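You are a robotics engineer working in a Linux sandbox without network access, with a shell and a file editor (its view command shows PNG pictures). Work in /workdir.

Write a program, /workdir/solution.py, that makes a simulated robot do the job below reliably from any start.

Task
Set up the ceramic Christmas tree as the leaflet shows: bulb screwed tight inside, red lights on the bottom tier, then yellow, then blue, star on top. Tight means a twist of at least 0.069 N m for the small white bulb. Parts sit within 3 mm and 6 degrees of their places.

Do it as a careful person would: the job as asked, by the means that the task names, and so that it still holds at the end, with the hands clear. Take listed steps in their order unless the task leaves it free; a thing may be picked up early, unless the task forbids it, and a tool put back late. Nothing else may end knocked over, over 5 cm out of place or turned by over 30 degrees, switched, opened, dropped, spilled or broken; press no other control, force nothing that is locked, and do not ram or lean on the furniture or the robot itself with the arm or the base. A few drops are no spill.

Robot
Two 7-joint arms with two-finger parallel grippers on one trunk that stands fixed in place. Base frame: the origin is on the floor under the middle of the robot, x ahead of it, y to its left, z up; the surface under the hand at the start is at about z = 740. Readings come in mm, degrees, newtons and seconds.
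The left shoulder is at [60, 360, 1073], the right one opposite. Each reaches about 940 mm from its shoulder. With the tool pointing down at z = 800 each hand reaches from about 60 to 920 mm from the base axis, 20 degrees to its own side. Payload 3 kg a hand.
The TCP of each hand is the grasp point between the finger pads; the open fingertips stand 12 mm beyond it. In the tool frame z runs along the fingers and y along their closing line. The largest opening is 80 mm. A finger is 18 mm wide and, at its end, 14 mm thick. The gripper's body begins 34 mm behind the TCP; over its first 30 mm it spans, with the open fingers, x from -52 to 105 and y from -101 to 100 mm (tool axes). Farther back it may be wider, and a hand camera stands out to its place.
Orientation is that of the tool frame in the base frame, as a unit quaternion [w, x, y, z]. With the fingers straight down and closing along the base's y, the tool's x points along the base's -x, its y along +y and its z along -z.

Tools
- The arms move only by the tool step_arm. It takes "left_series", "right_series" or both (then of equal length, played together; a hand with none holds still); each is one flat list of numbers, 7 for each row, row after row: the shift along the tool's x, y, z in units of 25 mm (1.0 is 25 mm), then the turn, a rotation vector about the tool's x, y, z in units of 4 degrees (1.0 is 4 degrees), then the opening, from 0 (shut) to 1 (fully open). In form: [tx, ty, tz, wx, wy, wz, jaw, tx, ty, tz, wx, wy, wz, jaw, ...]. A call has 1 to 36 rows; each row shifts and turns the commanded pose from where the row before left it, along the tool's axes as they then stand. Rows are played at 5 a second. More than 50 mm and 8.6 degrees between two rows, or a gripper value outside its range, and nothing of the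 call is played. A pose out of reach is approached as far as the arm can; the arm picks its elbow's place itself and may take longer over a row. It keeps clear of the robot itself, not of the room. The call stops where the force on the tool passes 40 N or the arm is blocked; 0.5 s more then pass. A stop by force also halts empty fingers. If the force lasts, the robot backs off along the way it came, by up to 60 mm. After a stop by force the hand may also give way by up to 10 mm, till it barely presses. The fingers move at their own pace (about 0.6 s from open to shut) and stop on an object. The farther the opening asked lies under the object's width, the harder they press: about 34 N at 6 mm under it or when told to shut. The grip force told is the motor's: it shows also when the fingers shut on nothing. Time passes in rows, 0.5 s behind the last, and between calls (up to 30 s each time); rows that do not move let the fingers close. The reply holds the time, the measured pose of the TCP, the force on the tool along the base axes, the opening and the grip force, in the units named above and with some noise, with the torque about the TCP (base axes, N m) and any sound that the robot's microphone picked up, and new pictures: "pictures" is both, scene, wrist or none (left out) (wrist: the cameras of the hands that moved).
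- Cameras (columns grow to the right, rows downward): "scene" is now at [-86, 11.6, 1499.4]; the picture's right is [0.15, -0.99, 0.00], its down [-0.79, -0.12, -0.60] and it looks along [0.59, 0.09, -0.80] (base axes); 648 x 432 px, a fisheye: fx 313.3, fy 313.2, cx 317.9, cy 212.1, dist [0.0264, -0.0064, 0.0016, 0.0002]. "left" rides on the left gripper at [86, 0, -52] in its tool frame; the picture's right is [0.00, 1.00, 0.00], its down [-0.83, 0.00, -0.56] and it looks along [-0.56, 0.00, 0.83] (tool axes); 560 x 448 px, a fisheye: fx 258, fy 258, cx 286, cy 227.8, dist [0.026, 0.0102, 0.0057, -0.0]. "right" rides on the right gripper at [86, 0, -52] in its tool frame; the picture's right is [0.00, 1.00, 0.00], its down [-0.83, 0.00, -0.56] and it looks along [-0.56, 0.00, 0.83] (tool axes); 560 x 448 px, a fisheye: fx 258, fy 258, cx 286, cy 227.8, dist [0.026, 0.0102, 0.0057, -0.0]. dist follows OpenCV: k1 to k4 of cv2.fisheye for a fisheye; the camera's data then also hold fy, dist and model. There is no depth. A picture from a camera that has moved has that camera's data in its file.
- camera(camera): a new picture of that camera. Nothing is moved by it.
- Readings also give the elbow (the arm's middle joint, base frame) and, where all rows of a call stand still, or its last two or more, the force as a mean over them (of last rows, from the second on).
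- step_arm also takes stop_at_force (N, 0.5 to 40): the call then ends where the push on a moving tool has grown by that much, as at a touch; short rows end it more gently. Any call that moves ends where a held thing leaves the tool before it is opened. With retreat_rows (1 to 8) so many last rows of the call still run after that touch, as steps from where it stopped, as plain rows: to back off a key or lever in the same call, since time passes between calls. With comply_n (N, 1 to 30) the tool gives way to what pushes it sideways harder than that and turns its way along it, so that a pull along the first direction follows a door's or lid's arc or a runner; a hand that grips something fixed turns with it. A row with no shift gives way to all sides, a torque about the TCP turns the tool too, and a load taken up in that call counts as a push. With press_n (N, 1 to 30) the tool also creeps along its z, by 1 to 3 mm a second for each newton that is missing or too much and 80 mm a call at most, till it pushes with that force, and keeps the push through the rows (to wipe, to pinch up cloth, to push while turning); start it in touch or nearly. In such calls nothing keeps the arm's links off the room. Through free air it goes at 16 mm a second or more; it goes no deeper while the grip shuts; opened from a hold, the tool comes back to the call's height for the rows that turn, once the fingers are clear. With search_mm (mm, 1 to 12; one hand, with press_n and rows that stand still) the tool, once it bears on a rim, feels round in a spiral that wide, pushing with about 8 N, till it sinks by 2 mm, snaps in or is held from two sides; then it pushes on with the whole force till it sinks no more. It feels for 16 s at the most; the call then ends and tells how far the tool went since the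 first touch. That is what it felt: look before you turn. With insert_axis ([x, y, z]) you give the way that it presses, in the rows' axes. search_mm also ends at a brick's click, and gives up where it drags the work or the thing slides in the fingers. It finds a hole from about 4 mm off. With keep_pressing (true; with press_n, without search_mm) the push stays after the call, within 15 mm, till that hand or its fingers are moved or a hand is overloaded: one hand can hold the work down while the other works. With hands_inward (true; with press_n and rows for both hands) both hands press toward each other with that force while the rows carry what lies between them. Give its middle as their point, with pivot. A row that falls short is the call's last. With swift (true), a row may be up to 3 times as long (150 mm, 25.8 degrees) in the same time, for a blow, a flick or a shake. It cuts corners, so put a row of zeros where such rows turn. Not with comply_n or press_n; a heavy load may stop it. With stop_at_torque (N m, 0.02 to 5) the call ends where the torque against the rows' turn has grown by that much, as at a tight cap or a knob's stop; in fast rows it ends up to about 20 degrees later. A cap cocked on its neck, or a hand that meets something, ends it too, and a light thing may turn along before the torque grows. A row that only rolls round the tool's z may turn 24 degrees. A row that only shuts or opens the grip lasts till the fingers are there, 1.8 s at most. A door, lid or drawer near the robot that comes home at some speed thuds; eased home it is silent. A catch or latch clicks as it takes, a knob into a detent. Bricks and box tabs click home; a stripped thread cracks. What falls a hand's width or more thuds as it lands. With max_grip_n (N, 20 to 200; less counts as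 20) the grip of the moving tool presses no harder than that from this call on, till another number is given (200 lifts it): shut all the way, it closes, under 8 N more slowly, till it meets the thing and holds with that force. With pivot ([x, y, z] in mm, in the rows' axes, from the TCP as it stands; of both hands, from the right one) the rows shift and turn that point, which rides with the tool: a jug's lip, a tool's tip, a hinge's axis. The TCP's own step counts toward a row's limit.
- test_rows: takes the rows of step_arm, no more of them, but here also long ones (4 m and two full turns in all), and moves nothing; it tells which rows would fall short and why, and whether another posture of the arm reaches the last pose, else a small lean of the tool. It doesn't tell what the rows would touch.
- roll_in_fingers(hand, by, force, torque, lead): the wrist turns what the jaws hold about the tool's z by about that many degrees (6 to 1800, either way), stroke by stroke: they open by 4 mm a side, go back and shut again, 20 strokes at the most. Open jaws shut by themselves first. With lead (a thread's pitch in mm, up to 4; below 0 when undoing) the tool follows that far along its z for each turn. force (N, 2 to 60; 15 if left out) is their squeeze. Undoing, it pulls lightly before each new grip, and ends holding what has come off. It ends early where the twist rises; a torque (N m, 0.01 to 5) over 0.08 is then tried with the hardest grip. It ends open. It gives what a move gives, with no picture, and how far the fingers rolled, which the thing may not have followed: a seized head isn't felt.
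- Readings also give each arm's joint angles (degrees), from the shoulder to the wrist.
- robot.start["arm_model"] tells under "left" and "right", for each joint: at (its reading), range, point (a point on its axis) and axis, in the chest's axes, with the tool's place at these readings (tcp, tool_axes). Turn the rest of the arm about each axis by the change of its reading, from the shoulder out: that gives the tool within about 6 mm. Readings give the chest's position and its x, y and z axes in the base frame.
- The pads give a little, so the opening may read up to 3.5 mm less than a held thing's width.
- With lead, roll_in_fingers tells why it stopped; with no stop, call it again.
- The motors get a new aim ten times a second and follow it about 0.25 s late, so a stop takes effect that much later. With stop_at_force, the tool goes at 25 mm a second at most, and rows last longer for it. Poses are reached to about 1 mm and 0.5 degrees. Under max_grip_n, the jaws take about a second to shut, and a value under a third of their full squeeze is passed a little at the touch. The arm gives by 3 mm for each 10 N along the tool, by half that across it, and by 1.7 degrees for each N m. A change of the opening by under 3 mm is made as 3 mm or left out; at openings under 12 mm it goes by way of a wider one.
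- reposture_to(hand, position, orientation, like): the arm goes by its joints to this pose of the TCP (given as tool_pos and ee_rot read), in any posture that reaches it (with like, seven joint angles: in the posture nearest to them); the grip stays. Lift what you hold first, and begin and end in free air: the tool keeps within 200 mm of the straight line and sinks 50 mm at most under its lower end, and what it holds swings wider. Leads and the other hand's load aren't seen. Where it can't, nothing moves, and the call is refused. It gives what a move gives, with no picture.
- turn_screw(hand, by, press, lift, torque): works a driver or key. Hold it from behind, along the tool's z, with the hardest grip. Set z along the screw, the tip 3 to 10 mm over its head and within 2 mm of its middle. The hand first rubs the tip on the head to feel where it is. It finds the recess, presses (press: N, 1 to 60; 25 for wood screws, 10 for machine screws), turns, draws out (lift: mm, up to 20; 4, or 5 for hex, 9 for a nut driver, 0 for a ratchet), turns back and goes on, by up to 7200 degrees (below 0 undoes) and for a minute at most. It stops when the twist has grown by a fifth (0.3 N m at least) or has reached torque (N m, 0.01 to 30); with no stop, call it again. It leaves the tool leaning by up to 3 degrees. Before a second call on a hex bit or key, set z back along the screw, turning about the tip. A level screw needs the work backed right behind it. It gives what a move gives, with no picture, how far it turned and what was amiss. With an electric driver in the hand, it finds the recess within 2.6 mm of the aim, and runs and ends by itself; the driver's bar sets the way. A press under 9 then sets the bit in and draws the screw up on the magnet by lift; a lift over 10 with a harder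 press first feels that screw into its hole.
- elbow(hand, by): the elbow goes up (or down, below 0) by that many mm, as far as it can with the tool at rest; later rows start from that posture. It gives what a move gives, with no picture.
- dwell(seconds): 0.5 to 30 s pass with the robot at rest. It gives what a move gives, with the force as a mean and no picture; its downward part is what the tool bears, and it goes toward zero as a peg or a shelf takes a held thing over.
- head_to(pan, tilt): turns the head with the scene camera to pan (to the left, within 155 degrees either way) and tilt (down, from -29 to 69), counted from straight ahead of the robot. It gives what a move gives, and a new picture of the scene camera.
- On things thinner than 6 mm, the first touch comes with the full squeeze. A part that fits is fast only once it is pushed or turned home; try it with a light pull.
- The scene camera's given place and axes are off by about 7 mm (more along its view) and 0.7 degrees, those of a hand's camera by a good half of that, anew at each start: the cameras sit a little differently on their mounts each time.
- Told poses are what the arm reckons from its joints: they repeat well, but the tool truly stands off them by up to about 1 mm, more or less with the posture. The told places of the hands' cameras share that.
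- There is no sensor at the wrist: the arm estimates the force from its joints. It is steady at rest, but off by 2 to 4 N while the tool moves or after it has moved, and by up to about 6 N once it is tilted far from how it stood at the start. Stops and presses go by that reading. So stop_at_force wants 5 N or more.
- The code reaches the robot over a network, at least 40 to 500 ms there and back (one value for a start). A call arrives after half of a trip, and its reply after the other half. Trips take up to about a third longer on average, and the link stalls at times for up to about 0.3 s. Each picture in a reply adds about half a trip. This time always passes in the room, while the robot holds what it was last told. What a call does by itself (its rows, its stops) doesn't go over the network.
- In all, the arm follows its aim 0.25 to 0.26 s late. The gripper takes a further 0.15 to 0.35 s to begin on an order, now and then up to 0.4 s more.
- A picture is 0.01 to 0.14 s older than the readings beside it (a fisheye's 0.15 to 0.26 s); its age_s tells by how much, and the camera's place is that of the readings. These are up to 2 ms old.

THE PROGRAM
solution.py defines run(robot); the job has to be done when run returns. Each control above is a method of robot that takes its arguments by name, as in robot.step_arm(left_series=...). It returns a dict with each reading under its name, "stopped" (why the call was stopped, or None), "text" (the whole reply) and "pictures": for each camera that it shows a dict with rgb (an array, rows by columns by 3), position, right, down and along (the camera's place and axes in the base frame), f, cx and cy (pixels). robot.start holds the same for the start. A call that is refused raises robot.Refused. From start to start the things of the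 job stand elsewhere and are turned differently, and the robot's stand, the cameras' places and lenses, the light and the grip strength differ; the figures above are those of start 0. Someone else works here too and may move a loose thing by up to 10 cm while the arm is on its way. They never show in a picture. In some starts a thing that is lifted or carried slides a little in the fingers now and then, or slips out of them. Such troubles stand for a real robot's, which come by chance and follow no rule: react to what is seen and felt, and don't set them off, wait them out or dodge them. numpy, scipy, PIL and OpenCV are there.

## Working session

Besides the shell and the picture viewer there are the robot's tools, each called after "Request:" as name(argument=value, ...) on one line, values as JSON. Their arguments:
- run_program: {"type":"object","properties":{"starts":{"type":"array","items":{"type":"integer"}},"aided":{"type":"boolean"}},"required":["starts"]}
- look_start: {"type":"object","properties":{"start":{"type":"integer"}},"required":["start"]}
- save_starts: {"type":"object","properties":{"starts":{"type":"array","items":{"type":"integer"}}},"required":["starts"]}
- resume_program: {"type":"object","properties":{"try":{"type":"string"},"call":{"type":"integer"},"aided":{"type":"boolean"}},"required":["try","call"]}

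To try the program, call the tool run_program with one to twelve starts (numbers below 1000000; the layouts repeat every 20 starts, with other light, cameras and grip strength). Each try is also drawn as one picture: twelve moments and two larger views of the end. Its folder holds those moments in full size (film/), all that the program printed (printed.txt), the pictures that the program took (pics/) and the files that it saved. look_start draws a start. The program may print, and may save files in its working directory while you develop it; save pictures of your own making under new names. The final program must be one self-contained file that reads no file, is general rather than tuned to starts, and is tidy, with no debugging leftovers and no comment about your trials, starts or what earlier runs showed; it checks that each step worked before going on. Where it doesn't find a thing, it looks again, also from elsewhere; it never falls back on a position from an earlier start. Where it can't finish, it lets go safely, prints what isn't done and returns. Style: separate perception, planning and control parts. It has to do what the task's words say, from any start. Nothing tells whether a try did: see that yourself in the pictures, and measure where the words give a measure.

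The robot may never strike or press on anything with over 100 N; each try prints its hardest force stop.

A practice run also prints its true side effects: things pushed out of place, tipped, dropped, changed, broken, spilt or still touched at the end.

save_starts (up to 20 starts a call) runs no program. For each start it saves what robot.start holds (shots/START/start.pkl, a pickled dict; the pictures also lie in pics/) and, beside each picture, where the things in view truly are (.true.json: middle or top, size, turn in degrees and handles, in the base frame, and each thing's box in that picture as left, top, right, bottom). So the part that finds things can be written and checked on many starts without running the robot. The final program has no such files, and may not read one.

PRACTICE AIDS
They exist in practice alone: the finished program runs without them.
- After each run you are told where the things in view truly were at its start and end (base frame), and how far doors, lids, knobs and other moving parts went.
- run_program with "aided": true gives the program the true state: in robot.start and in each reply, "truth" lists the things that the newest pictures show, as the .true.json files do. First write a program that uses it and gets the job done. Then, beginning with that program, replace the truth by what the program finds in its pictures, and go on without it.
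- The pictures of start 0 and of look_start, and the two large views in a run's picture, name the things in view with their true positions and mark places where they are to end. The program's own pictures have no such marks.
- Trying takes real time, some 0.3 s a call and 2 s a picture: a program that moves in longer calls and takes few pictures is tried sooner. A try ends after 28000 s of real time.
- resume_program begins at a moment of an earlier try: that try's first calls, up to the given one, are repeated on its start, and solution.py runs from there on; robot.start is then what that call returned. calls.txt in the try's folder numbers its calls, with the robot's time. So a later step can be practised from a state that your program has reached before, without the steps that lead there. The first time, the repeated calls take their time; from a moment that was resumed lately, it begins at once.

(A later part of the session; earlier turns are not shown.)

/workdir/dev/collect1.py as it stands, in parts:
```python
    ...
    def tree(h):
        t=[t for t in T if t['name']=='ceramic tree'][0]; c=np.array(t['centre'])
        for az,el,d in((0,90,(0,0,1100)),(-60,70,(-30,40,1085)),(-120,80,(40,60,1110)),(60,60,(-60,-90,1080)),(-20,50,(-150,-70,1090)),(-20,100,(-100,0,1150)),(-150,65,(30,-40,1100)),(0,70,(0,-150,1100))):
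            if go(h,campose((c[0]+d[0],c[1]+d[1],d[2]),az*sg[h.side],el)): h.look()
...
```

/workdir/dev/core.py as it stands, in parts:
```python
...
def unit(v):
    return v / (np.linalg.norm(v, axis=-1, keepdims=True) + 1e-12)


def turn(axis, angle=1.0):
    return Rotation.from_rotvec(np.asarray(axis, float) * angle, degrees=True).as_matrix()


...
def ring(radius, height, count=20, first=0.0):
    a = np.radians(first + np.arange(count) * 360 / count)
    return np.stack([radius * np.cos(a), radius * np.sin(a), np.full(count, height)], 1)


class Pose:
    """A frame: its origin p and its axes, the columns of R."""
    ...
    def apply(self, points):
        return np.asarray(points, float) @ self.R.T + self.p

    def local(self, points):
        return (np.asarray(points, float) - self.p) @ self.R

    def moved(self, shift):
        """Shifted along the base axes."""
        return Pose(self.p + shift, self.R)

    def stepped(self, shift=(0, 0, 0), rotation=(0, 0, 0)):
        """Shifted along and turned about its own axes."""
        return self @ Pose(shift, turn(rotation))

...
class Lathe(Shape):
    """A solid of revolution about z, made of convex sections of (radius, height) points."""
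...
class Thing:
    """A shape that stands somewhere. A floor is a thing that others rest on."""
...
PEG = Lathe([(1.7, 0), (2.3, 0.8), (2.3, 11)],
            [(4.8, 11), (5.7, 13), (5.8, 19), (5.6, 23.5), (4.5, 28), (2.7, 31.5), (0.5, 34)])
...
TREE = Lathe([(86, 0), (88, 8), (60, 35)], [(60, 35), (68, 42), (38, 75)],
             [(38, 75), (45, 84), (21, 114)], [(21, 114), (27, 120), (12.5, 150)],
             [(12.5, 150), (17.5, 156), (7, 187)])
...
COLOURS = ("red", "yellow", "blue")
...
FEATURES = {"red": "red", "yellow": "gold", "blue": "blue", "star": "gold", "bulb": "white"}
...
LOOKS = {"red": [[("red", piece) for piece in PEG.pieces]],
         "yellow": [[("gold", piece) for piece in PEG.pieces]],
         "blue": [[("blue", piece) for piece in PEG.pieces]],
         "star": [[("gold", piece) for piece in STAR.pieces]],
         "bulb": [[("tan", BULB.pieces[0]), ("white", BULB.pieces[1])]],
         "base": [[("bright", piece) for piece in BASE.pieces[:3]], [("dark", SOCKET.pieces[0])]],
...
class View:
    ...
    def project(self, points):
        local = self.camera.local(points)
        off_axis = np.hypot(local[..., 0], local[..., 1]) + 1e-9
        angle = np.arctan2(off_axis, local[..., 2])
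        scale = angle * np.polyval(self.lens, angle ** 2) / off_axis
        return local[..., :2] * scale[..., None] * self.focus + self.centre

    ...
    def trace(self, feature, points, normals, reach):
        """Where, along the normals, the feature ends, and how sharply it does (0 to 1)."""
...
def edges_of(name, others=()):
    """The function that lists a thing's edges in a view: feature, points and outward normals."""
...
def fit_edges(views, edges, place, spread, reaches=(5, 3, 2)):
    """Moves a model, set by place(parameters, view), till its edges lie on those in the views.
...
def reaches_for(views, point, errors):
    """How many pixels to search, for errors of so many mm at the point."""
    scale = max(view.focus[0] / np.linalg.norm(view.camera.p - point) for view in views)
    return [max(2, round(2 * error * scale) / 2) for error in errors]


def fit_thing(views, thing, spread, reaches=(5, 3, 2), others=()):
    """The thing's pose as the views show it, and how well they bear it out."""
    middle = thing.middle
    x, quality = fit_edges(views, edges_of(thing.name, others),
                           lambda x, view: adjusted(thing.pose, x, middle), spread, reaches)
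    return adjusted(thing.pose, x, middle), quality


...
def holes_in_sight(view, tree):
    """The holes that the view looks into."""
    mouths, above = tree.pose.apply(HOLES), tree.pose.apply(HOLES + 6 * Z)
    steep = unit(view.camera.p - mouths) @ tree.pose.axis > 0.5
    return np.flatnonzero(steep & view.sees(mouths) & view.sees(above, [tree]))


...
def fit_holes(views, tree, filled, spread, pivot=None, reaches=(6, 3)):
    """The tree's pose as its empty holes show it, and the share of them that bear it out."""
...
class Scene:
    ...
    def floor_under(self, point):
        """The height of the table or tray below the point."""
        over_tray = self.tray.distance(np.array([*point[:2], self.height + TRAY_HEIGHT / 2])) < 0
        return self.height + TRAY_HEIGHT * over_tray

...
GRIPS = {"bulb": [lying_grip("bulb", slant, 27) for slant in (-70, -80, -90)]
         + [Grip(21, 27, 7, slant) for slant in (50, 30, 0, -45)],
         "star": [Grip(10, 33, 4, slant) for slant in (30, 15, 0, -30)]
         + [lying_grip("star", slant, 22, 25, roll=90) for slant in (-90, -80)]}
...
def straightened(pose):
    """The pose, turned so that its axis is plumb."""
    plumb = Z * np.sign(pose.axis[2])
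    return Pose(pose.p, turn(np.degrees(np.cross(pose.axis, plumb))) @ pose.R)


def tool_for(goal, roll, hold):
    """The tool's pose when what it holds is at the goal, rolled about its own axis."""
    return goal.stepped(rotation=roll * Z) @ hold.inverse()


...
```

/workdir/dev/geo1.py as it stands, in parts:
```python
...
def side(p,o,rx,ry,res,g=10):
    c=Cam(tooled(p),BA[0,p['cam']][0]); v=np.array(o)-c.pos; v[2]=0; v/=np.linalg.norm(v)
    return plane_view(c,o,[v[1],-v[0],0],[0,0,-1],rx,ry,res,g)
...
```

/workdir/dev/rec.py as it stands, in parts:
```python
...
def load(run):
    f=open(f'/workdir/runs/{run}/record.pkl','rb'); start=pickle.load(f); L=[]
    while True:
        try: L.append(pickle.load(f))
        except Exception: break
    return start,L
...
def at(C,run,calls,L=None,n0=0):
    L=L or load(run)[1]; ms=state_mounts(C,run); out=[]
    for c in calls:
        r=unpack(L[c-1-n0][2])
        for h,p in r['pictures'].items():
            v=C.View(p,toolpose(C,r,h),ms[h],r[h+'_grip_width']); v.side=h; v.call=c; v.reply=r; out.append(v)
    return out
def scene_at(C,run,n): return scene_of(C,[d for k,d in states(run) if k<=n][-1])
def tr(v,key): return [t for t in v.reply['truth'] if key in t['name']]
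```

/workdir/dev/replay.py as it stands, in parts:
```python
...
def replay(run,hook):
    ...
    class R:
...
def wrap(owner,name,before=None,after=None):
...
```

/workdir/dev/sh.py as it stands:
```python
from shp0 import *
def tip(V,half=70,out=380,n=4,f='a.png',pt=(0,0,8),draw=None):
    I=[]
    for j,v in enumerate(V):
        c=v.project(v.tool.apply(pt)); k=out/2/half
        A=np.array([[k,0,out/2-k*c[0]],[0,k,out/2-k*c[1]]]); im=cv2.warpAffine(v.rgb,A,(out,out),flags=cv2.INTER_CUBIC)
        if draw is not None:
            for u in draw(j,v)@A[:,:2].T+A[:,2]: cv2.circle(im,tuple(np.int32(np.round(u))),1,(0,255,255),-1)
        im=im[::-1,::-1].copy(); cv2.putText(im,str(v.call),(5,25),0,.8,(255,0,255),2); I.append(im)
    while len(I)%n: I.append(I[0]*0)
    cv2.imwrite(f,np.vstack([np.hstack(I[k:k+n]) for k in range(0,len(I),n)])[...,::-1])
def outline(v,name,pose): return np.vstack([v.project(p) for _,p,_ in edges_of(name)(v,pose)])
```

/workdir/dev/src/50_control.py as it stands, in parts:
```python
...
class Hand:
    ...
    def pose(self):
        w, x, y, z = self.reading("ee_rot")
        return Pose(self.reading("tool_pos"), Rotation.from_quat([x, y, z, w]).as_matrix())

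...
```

```bash
cd /workdir/dev; cat > dump.py <<'EOF'
from replay import *
for run in sys.argv[1:]:
  out=[]
  def hook(M,robot):
    pp=lambda p:(p.p.copy(),p.R.copy())
    def tag(r,m,*a,**k): r.call=robot.n
    wrap(M.Hand,'look',after=tag)
    def rec(kind):
        def before(s,t,views): return dict(kind=kind,name=t.name,calls=[v.call for v in views],prior=pp(t.pose),filled=set(s.filled),tree=pp(s.tree.pose))
        def after(r,m,s,t,views): out.append(dict(m,post=pp(t.pose)))
        return dict(before=before,after=after)
    for k in('confirm','refind','refine'): wrap(M.Scene,k,**rec(k))
    def before(s,hand,place,roll): return dict(kind='push',name=hand.load.name,n=robot.n,place=pp(place),hold=pp(hand.hold),tool=pp(M.tool_for(place,roll,hand.hold)),side=hand.side,g=M.GRIPS[hand.load.name].index(hand.grip))
    wrap(M.Crew,'push_in',before,lambda r,m,*a:out.append(dict(m,ok=r)))
  replay(run,hook); pickle.dump(out,open(f'dump_{run}.pkl','wb'))
EOF
(python3 dump.py 019_start22 > o1.txt 2>&1 &) ; python3 dump.py 019_start20 > o2.txt 2>&1; sleep 5
cat > t_pick.py <<'EOF'
from shp0 import *
np.set_printoptions(precision=1)
def picks():
  for run in ('019_start20','019_start22'):
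    st,L=load(run); D=pickle.load(open(f'dump_{run}.pkl','rb'))
    for d in D:
        if d['kind']=='refine' and d['name'] in COLOURS:
            V=at(C,run,d['calls'],L); S=scene_at(C,run,d['calls'][0]); P=Pose(*d['post']); th=Thing(d['name'],PEG,P)
            t=min(tr(V[-1],d['name']),key=lambda t:np.linalg.norm(th.middle-t['centre']))
            y=V[-1].tool.R[:,1]; x=np.cross(y,Z); x*=np.sign(x@(V[-1].camera.p-P.p)); yield run,d,V,S,th,t,np.array([x,y,Z])
if __name__=='__main__':
  E=[]
  for run,d,V,S,th,t,B in picks():
    if t['tilt']>5: continue
    e=[B@(th.middle-t['centre'])]
    T=Thing(th.name,PEG,Pose(np.array(t['centre'])-17*Z))
    for vs,sp in ((V[:2],(4,4,4)),(V[:2],(4,4,.01)),(V,(4,4,4)),(V,(4,4,.01)),(V[2:],(4,4,4))):
        p,q=fit_thing(vs,T,(*sp,.01,.01,.01),(3,2,2),S.racks); e.append(B@(p.p-T.pose.p))
    E.append(np.ravel(e)); print(run[-2:],d['calls'][0],th.name[:3],V[0].side[0],round(180-V[0].tool.tilt),*e)
  print(np.mean(E,0).reshape(-1,3).round(2).tolist(),np.std(E,0).reshape(-1,3).round(2).tolist(),sep='\n')
EOF
python3 t_pick.py
```

```text
20 87 yel l 10 [-0.3  0.1 -0. ] [-0.3  0.3 -0.3] [ 0.1  0.3 -0. ] [-0.6  0.1 -0.3] [-0.2  0.1 -0. ] [-3.6  0.1 -1.5]
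20 124 red r 20 [-0.9  1.2 -0.2] [2.4 0.2 1.9] [-0.1  0.9  0. ] [-1.4  1.3 -0.6] [-0.6  1.1 -0. ] [-2.5  1.4 -0.8]
20 144 red r 30 [-0.2  0.9 -0.2] [-1.4  0.9 -1. ] [ 0.6  0.9 -0. ] [-0.4  0.9 -0.3] [ 0.2  0.9 -0. ] [-3.1  1.  -0.4]
20 166 red r 45 [-1.8  0.3  0.9] [-1.6  0.3  0.4] [-1.5  0.3  0. ] [-1.8  0.3  1.9] [-1.9  0.3  0. ] [-1.8  0.3  1.3]
20 193 red l 30 [ 1.6 -0.1  0.9] [ 2.4 -0.3  1.7] [-0.9 -0.3  0. ] [-0.3 -0.1  0.4] [-1.8 -0.1  0. ] [-2.2  0.   0.2]
20 219 red l 45 [-0.6 -0.   1.3] [-0.8  0.   3.9] [-0.3  0.1  0. ] [-0.5 -0.1  2.3] [-0.6 -0.   0. ] [-0.8 -0.3  0.5]
20 239 yel l 45 [-0.4  0.   2. ] [-0.2  0.2  3. ] [0.2 0.2 0. ] [-0.3  0.   4.5] [-0.4  0.1  0. ] [-0.5 -0.2  3.5]
20 264 yel r 20 [-3.4  0.4 -0.9] [-4.9  0.3 -1.7] [-2.1  0.2 -0. ] [-4.1  0.4 -1.2] [-1.5  0.3 -0. ] [-3.2  0.4 -0.9]
20 442 yel l 30 [-0.  -0.3  0.1] [-0.8 -0.3 -0.6] [ 0.4 -0.3 -0. ] [-0.  -0.3  0.2] [-0.5 -0.3  0. ] [-2.6 -0.4  0.1]
20 468 yel r 30 [-0.4  0.8 -0.1] [-1.7  0.4 -0.8] [-0.2  0.8 -0. ] [-0.4  0.8 -0. ] [-0.4  0.8 -0. ] [-6.2  1.  -0.9]
20 499 blu l 30 [-1.5 -0.2  0.4] [-1.9 -0.4  0.2] [-2.4 -0.5  0. ] [-0.8 -0.   0.8] [-1.9 -0.3  0. ] [-5.5 -0.   0.1]
20 642 blu l 30 [-1.  -0.3  0.3] [-1.4 -0.4 -0.1] [-1.2 -0.4 -0. ] [-0.5 -0.3  0.5] [-1.7 -0.3  0. ] [-3.6  0.1  0.6]
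20 667 blu r 10 [ 0.4  0.9 -0.6] [-1.4  0.7 -2.3] [ 0.9  0.6 -0. ] [-0.2  0.9 -1.1] [ 1.2  0.8 -0. ] [-3.8  1.2 -2.8]
20 685 blu r 30 [-1.2 -1.2 -0.6] [-3.5 -1.4 -2. ] [ 0.5 -1.4 -0. ] [-1.4 -1.2 -0.7] [ 0.3 -1.3 -0. ] [-5.7 -1.1 -1. ]
22 103 red l 0 [ 0.3 -0.4  0.3] [-0.2 -0.4 -0.4] [ 0.1 -0.4 -0. ] [ 0.2 -0.4  0.2] [-0.  -0.4  0. ] [-0.2 -0.4 -0. ]
22 122 blu l 10 [-0.6  0.2 -0.1] [-0.7  0.2 -0.2] [-0.5  0.2 -0. ] [-1.1  0.2 -0.4] [-0.5  0.2 -0. ] [-2.   0.2 -0.8]
22 139 blu l 13 [-2.1  0.1 -0.9] [-2.7  0.5 -1.7] [-0.9  0.1 -0. ] [-1.3  0.  -0.4] [-0.8 -0.  -0. ] [-3.1 -0.  -1.5]
22 176 red l 30 [-1.  -0.9  0.4] [ 0.8 -1.1  1.3] [-1.6 -1.   0. ] [-1.4 -0.9  0.3] [-2.  -0.8  0. ] [-2.7 -0.7  0.1]
22 201 red r 30 [-1.2  0.3 -0.1] [-1.4  0.3 -0.5] [-0.5  0.1 -0. ] [-1.4  0.4 -0.2] [-1.1  0.3 -0. ] [-2.9  0.4 -0.3]
22 221 red r 30 [-0.3  0.   0.3] [-1.4 -0.2 -0.3] [-0.9 -0.2 -0. ] [-0.2  0.   0.3] [-0.8  0.   0. ] [-1.8  0.1  0.1]
22 292 red l 10 [-0.1 -0.2  0.2] [-1.5 -0.2 -1.1] [-0.3 -0.2 -0. ] [-0.2 -0.2  0.1] [-0.4 -0.2  0. ] [-0.9 -0.2 -0.2]
22 309 red l 20 [-0.2  0.2 -0. ] [-1.3 -0.1 -1.1] [ 0.1  0.3 -0. ] [-0.2  0.2 -0.1] [-0.1  0.2 -0. ] [-1.8  0.3 -0.3]
22 351 red l 20 [ 0.2 -0.3  0.1] [ 0.4 -0.4  0.1] [ 0.3 -0.4  0. ] [-0.1 -0.3 -0. ] [-0.  -0.3 -0. ] [-1.4 -0.3 -0.3]
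22 398 yel l 20 [-2.5 -0.4  0.1] [-2.7 -0.6 -0.2] [-2.5 -0.6 -0. ] [-3.2 -0.4 -0.2] [-2.9 -0.4 -0. ] [-6.1 -0.2 -0.9]
22 441 yel l 30 [ 0.3 -0.5  0.2] [-1.5 -0.6 -1. ] [ 0.6 -0.6 -0. ] [ 0.2 -0.5  0.1] [ 0.  -0.5  0. ] [-2.1 -0.3  0.1]
22 466 yel l 20 [-2.8  0.5  0.1] [-2.8  0.6  0.2] [-3.   0.6  0. ] [-3.1  0.6 -0.1] [-2.9  0.6 -0. ] [-3.5  0.6 -0.2]
22 488 yel l 20 [-1.5 -0.3 -0. ] [-3.7 -0.6 -1.7] [-1.3 -0.6 -0. ] [-1.6 -0.4 -0. ] [-1.5 -0.4 -0. ] [-3.  -0.2 -0.2]
22 512 yel r 20 [-3.1  0.3 -0.8] [-3.4 -0.  -1.2] [-1.5 -0.  -0. ] [-2.4  0.4 -0.6] [-1.2  0.3 -0. ] [-4.9  0.6 -1.3]
22 589 blu l 30 [0.2 0.1 0.6] [-1.2 -0.  -0.2] [-0.8 -0.  -0. ] [0.4 0.1 0.6] [-1.2  0.1  0. ] [-1.2  0.3  0.6]
22 644 blu l 30 [-3.   0.3 -0.1] [-2.9  0.3  0. ] [-2.9  0.3 -0. ] [-4.2  0.3 -0.5] [-2.9  0.3 -0. ] [-4.5  0.2 -0.5]
[[-0.9, 0.05, 0.12], [-1.38, -0.06, -0.18], [-0.73, -0.03, -0.0], [-1.08, 0.06, 0.18], [-0.95, 0.04, 0.0], [-2.9, 0.14, -0.26]]
[[1.19, 0.51, 0.62], [1.6, 0.5, 1.37], [1.08, 0.54, 0.0], [1.21, 0.52, 1.06], [0.99, 0.51, 0.0], [1.6, 0.53, 1.05]]
```

```bash
cd /workdir/dev; cat > t_prof.py <<'EOF'
from t_pick import *
from sh import tip,outline
R={c:[] for c in COLOURS}; show=[]
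for run,d,V,S,th,t,B in picks():
    if t['tilt']>5: continue
    T=Pose(np.array(t['centre'])-17*Z)
    x,q=fit_edges(V,edges_of(th.name,S.racks),lambda x,v:T.moved(x[0]*B[1]),(2,),(3,2)); T=T.moved(x[0]*B[1])
    if d['calls'][0] in (264,398,466,512,644,239): show+=[(v,th.name,T) for v in V]
    for j,v in enumerate(V):
        for f,p,n in edges_of(th.name,S.racks)(v,T):
            if not len(p): continue
            found,sh=v.trace(f,p,n,2.5); k=np.linalg.norm(v.camera.p-T.p-17*Z)/258
            l=T.local(p); up=unit(v.project(T.p+18*Z)-v.project(T.p+17*Z))
            R[th.name]+=list(np.c_[l[:,2],((found-v.project(p))*n).sum(1)*k,n@up,np.full(len(p),j),np.hypot(l[:,0],l[:,1])][sh>.5])
for c in COLOURS:
    A=np.array(R[c])
    for j in (0,1,2):
        a=A[A[:,3]==j]; s=''
        for lo,hi in ((0,1),(1,10.9),(10.9,13),(13,17),(17,22),(22,26),(26,30),(30,33),(33,35)):
            m=(a[:,0]>=lo)&(a[:,0]<hi); s+=' %5.2f(%d)'%(np.median(a[m,1]) if m.any() else 0,m.sum())
        print(c[:3],j,s)
I=[]
for v,n,T in show:
    c=v.project(T.p+17*Z); half=26*258/np.linalg.norm(v.camera.p-T.p-17*Z); out=260; k=out/2/half
    A=np.array([[k,0,out/2-k*c[0]],[0,k,out/2-k*c[1]]]); im=cv2.warpAffine(v.rgb,A,(out,out),flags=cv2.INTER_CUBIC)
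    for u in outline(v,n,T)@A[:,:2].T+A[:,2]: cv2.circle(im,tuple(np.int32(np.round(u))),1,(0,255,255),-1)
    I.append(im[::-1,::-1])
cv2.imwrite('a.png',np.hstack([np.vstack(I[k:k+3]) for k in range(0,len(I),3)])[...,::-1])
EOF
python3 t_prof.py
```

```text
red 0  -0.99(33) -0.56(34) -0.04(36) -0.34(64) -0.12(49) -0.10(47) -0.28(52) -0.38(36) -0.77(8)
red 1  -0.64(45) -0.22(85) -0.18(65) -0.18(80) -0.08(82) -0.25(84) -0.17(64) -0.17(53) -0.18(28)
red 2  -0.57(57) -0.26(140) -0.28(84) -0.59(97) -0.25(108)  0.04(107) -0.10(86) -0.17(76) -0.15(32)
yel 0  -1.59(21) -0.41(28) -0.75(34) -0.79(49) -0.43(40) -0.28(38) -0.06(40) -0.06(34) -0.68(8)
yel 1  -0.97(32) -0.29(71) -0.37(56) -0.43(62) -0.24(67) -0.15(65) -0.13(59) -0.13(45) -0.34(26)
yel 2  -0.93(43) -0.31(116) -0.48(74) -0.57(72) -0.37(87) -0.16(84) -0.37(69) -0.28(67) -0.33(24)
blu 0  -1.48(23) -0.91(34) -0.79(30) -0.93(39) -0.54(36) -0.36(29) -0.12(34) -0.26(29) -0.47(6)
blu 1  -1.06(29) -0.71(66) -0.57(49) -0.60(52) -0.39(54) -0.30(47) -0.12(49) -0.19(41) -0.26(23)
blu 2  -0.58(24) -0.50(98) -0.53(56) -0.68(43) -0.50(56) -0.20(54) -0.44(54) -0.21(49) -0.03(13)
```

View /workdir/dev/a.png

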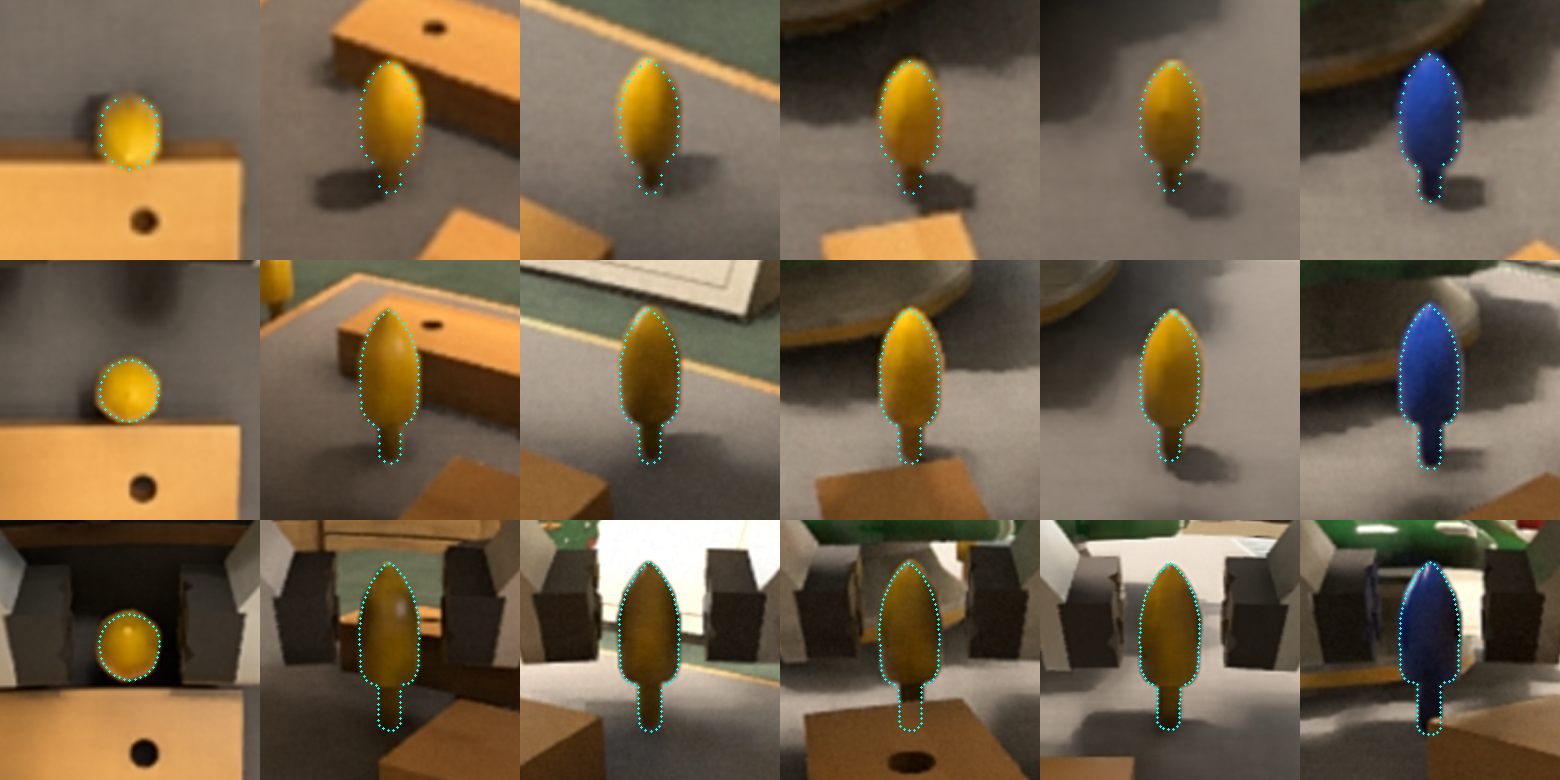

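```bash
cd /workdir/dev; cat > t_pick2.py <<'EOF'
from t_pick import *
import core
PK=[x for x in picks() if x[5]['tilt']<5]
fm=core.feature_map
def chain(tag,spread=(1.5,1.5,.6,.3,.3,3)):
    E=[]
    for run,d,V,S,th,t,B in PK:
        for v in V: v.maps={}
        T=Thing(th.name,PEG,Pose((*Pose(*d['prior']).p[:2],S.floor_under(th.pose.p))))
        T.pose,_=fit_thing(V[:2],T,(4,4,.5,.3,.3,1),(4,3,2),S.racks); e=B@(T.middle-t['centre'])
        T.pose,q=fit_thing(V,T,spread,reaches_for(V,T.middle,(2,1)),S.racks); E.append([*e,*B@(T.middle-t['centre']),q])
    E=np.array(E); print(tag,np.mean(E,0).round(2).tolist(),np.std(E,0).round(2).tolist(),np.sort(E[:,3]).round(1)[[0,1,2,-3,-2,-1]],flush=True)
def look(pieces):
    for c in COLOURS: LOOKS[c]=[[(FEATURES[c],p) for p in pieces]]
def offs(o):
    def f(rgb,name): return fm(np.float32(rgb)+(o-8),name)
    core.feature_map=f
head=[(4.4,11.3),(5.2,13),(5.45,19),(5.4,23.5),(4.25,28),(2.5,31.4),(0.3,33.8)]
if __name__=='__main__':
    chain('now')
    look(Lathe([(1.4,0.7),(2,1.4),(2,11.3)],head).pieces); chain('shrunk')
    look(Lathe(head).pieces); chain('head only')
    for o in (4,2):
        offs(o); look(PEG.pieces); chain('off%d'%o)
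        look(Lathe([(1.4,0.5),(2.1,1.2),(2.1,11.3)],head).pieces); chain('off%d shrunk'%o)
EOF
python3 t_pick2.py
```

```text
now [-0.42, -0.04, 0.26, -0.88, 0.05, 0.13, 0.87] [1.0, 0.52, 0.3, 1.05, 0.52, 0.57, 0.09] [-3.4 -3.1 -2.8  0.3  0.3  0.4]
shrunk [0.16, -0.05, 0.34, -0.25, 0.05, 0.12, 0.89] [1.05, 0.53, 0.3, 1.09, 0.52, 0.49, 0.08] [-2.5 -2.5 -2.   1.   1.3  1.5]
head only [0.75, -0.03, 0.39, 0.34, 0.04, 0.18, 0.84] [1.12, 0.57, 0.26, 1.15, 0.54, 0.41, 0.07] [-1.8 -1.7 -1.3  2.   2.   2.4]
off4 [-0.34, -0.04, 0.27, -0.77, 0.05, 0.11, 0.87] [0.98, 0.53, 0.31, 1.04, 0.52, 0.48, 0.1] [-3.1 -3.1 -2.7  0.4  0.4  0.5]
off4 shrunk [0.2, -0.04, 0.36, -0.2, 0.05, 0.16, 0.88] [1.02, 0.54, 0.3, 1.06, 0.53, 0.52, 0.08] [-2.5 -2.4 -1.8  1.2  1.2  1.4]
off2 [-0.29, -0.04, 0.28, -0.72, 0.05, 0.1, 0.87] [0.98, 0.53, 0.31, 1.04, 0.52, 0.46, 0.1] [-3.  -2.9 -2.7  0.4  0.4  0.5]
off2 shrunk [0.25, -0.04, 0.37, -0.14, 0.05, 0.15, 0.88] [1.02, 0.54, 0.3, 1.05, 0.53, 0.47, 0.08] [-2.4 -2.2 -1.8  1.2  1.3  1.4]
```

```bash
cd /workdir/dev; cat > t_hole.py <<'EOF'
from shp0 import *
import core
np.set_printoptions(precision=1)
TH=np.vstack([ring(83,16,5,-90),ring(60.1,58,4,45),ring(39.7,98,3,-90),[(0,0,187)]])
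def inserts():
  for run in ('019_start20','019_start22'):
    st,L=load(run); D=pickle.load(open(f'dump_{run}.pkl','rb'))
    for a,d in zip(D,D[1:]):
        if d['kind']=='push' and a['name']=='tree':
            V=at(C,run,a['calls'],L); t=tr(V[-1],'ceramic')
            if not t: continue
            tp=Pose(np.array(t[0]['centre'])-93*Z,turn(Z,t[0]['yaw'])).stepped((0,1.9,0)); k=np.linalg.norm(tp.apply(TH)-d['place'][0],axis=1).argmin()
            y=d['tool'][1][:,1]; x=np.cross(y,Z); x*=np.sign(x@(V[-1].camera.p-d['place'][0]))
            yield run,a,d,V,tp,k,np.array([x,y,Z])
INS=list(inserts())
def test(tag,f,verbose=False):
    E=[]
    for run,a,d,V,tp,k,B in INS:
        P=f(V,Pose(*a['prior']),a['filled'],k); E.append([*B@(P.apply(TH[k])-tp.apply(TH[k])),k])
        if verbose: print(run[-2:],d['n'],k,np.array(E[-1][:3]),d['ok'],[[int(j) for j in holes_in_sight(v,Thing('tree',TREE,P)) if j not in a['filled']] for v in V])
    E=np.array(E); print(tag,*['%s %s %s|'%(n,E[m,:3].mean(0),E[m,:3].std(0)) for n,m in (('r',E[:,3]<5),('y',(E[:,3]>4)&(E[:,3]<9)),('b',E[:,3]>8))],flush=True)
def plain(spread,z=None):
    def f(V,P,filled,k):
        if z: P=Pose((*P.p[:2],z),straightened(P).R)
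        T=Thing('tree',TREE,P); return fit_holes(V,T,filled,spread,reaches=reaches_for(V,T.middle,(5,2)))[0]
    return f
if __name__=='__main__':
    test('now',plain((3,3,2,.5,.5,1.5)))
    test('z783',plain((3,3,.1,.05,.05,1.5),783),True)
    test('z783.5',plain((3,3,.1,.05,.05,1.5),783.5))
    test('z783 soft',plain((3,3,.5,.1,.1,1.5),783))
EOF
python3 t_hole.py
```

```text
now r [ 0.1 -0.4 -0.3] [0.5 0.7 0.5]| y [ 0.4 -0.3  0.4] [0.6 0.5 0.3]| b [ 1.6 -0.2  1.8] [0.8 0.3 0.8]|
20 134 1 [ 1.   0.8 -0. ] True [[0, 1, 2, 5, 8], [1, 2]]
20 156 0 [ 2.4 -0.7 -0. ] True [[0, 4], [0]]
20 179 3 [-0.5  0.3 -0.1] True [[2, 3, 4, 5, 6, 7, 10, 11], [2, 3, 4, 5, 6, 7, 10, 11]]
20 206 2 [ 0.3 -1.   0. ] True [[2, 5], [2]]
20 229 4 [ 0.4  0.1 -0. ] True [[4, 6, 7, 8, 9, 11], [4, 6, 7, 8, 9, 11]]
20 251 5 [ 0.3  0.7 -0. ] True [[5, 6, 8, 9, 10, 11, 12], [5, 6, 8, 9, 10, 11, 12]]
20 274 8 [ 1.  -0.3 -0. ] False [[7, 8, 9, 10], [7, 8]]
20 297 8 [ 1.3 -0.1  0. ] True [[7, 8, 9, 10], [7, 8]]
20 453 7 [-0.3 -0.3  0. ] True [[6, 7, 9], [7]]
20 482 6 [-0.3 -0.2  0. ] True [[6, 11], [6]]
20 512 10 [ 0.5 -0.5  0. ] False [[9, 10, 11], [10]]
20 535 10 [ 0.6 -0.6  0. ] False [[9, 10, 11], [10]]
20 558 10 [ 0.9 -0.6  0. ] False [[9, 10, 11], [10]]
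20 582 10 [ 0.3 -0.4  0. ] False [[9, 10, 11], [10]]
20 630 10 [ 0.6 -0.3  0. ] True [[9, 10, 11], [10]]
20 653 9 [-0.6  0.3  0. ] True [[9, 11], [9]]
20 696 11 [-1.6 -0.1  0. ] False [[11], [11]]
20 719 11 [-1.   0.2  0. ] False [[11], [11]]
20 742 11 [-0.9 -0.1  0. ] False [[11], [11]]
20 765 11 [-0.9 -0.1  0. ] False [[11], [11]]
20 814 11 [-1.4 -0.3  0. ] True [[11], [11]]
20 838 12 [ 1.1  0.5 -0. ] True [[12], [12]]
22 188 1 [ 0.2 -1.2  0. ] True [[0, 1, 2, 8], [1]]
22 211 4 [-0.6  0.3  0. ] True [[0, 3, 4, 7], [4]]
22 232 3 [ 0.2  0.3 -0. ] True [[2, 3, 6], [3]]
22 277 2 [ 0.5 -0.1 -0. ] True [[2, 5, 6, 8, 10, 11], [2, 5, 6]]
22 321 0 [ 0.5 -1.   0. ] False [[0, 7, 8], [0]]
22 363 0 [ 0. -1. -0.] False [[0, 7, 8], [0]]
22 386 0 [ 0.1 -1.3 -0. ] True [[0, 7, 8], [0]]
22 409 8 [-0.1 -1.1  0. ] False [[5, 7, 8, 9, 10], [8]]
22 453 8 [-0.3 -0.9  0. ] True [[5, 7, 8, 9], [8]]
22 476 6 [-0.1 -0.1  0. ] True [[5, 6, 7, 10, 11], [6]]
22 498 7 [-0.2 -0.8  0. ] True [[7, 9, 11], [7]]
22 551 5 [-0.6 -0.2  0. ] False [[5, 10, 11], [5]]
22 574 5 [-0.8 -0.4  0. ] True [[5, 10, 11], [5]]
22 601 10 [0.  0.1 0. ] False [[9, 10, 11], [10]]
z783 r [ 0.4 -0.4 -0. ] [0.7 0.7 0. ]| y [-0.  -0.3  0. ] [0.6 0.5 0. ]| b [-0.2 -0.1  0. ] [0.9 0.3 0. ]|
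z783.5 r [ 0.8 -0.4  0.5] [0.8 0.7 0. ]| y [ 0.5 -0.3  0.5] [0.6 0.5 0. ]| b [ 0.3 -0.1  0.5] [0.8 0.3 0. ]|
z783 soft r [ 0.3 -0.4 -0.2] [0.7 0.7 0.3]| y [ 0.1 -0.3  0.1] [0.6 0.5 0.1]| b [ 0.  -0.1  0.2] [0.8 0.3 0.1]|
```

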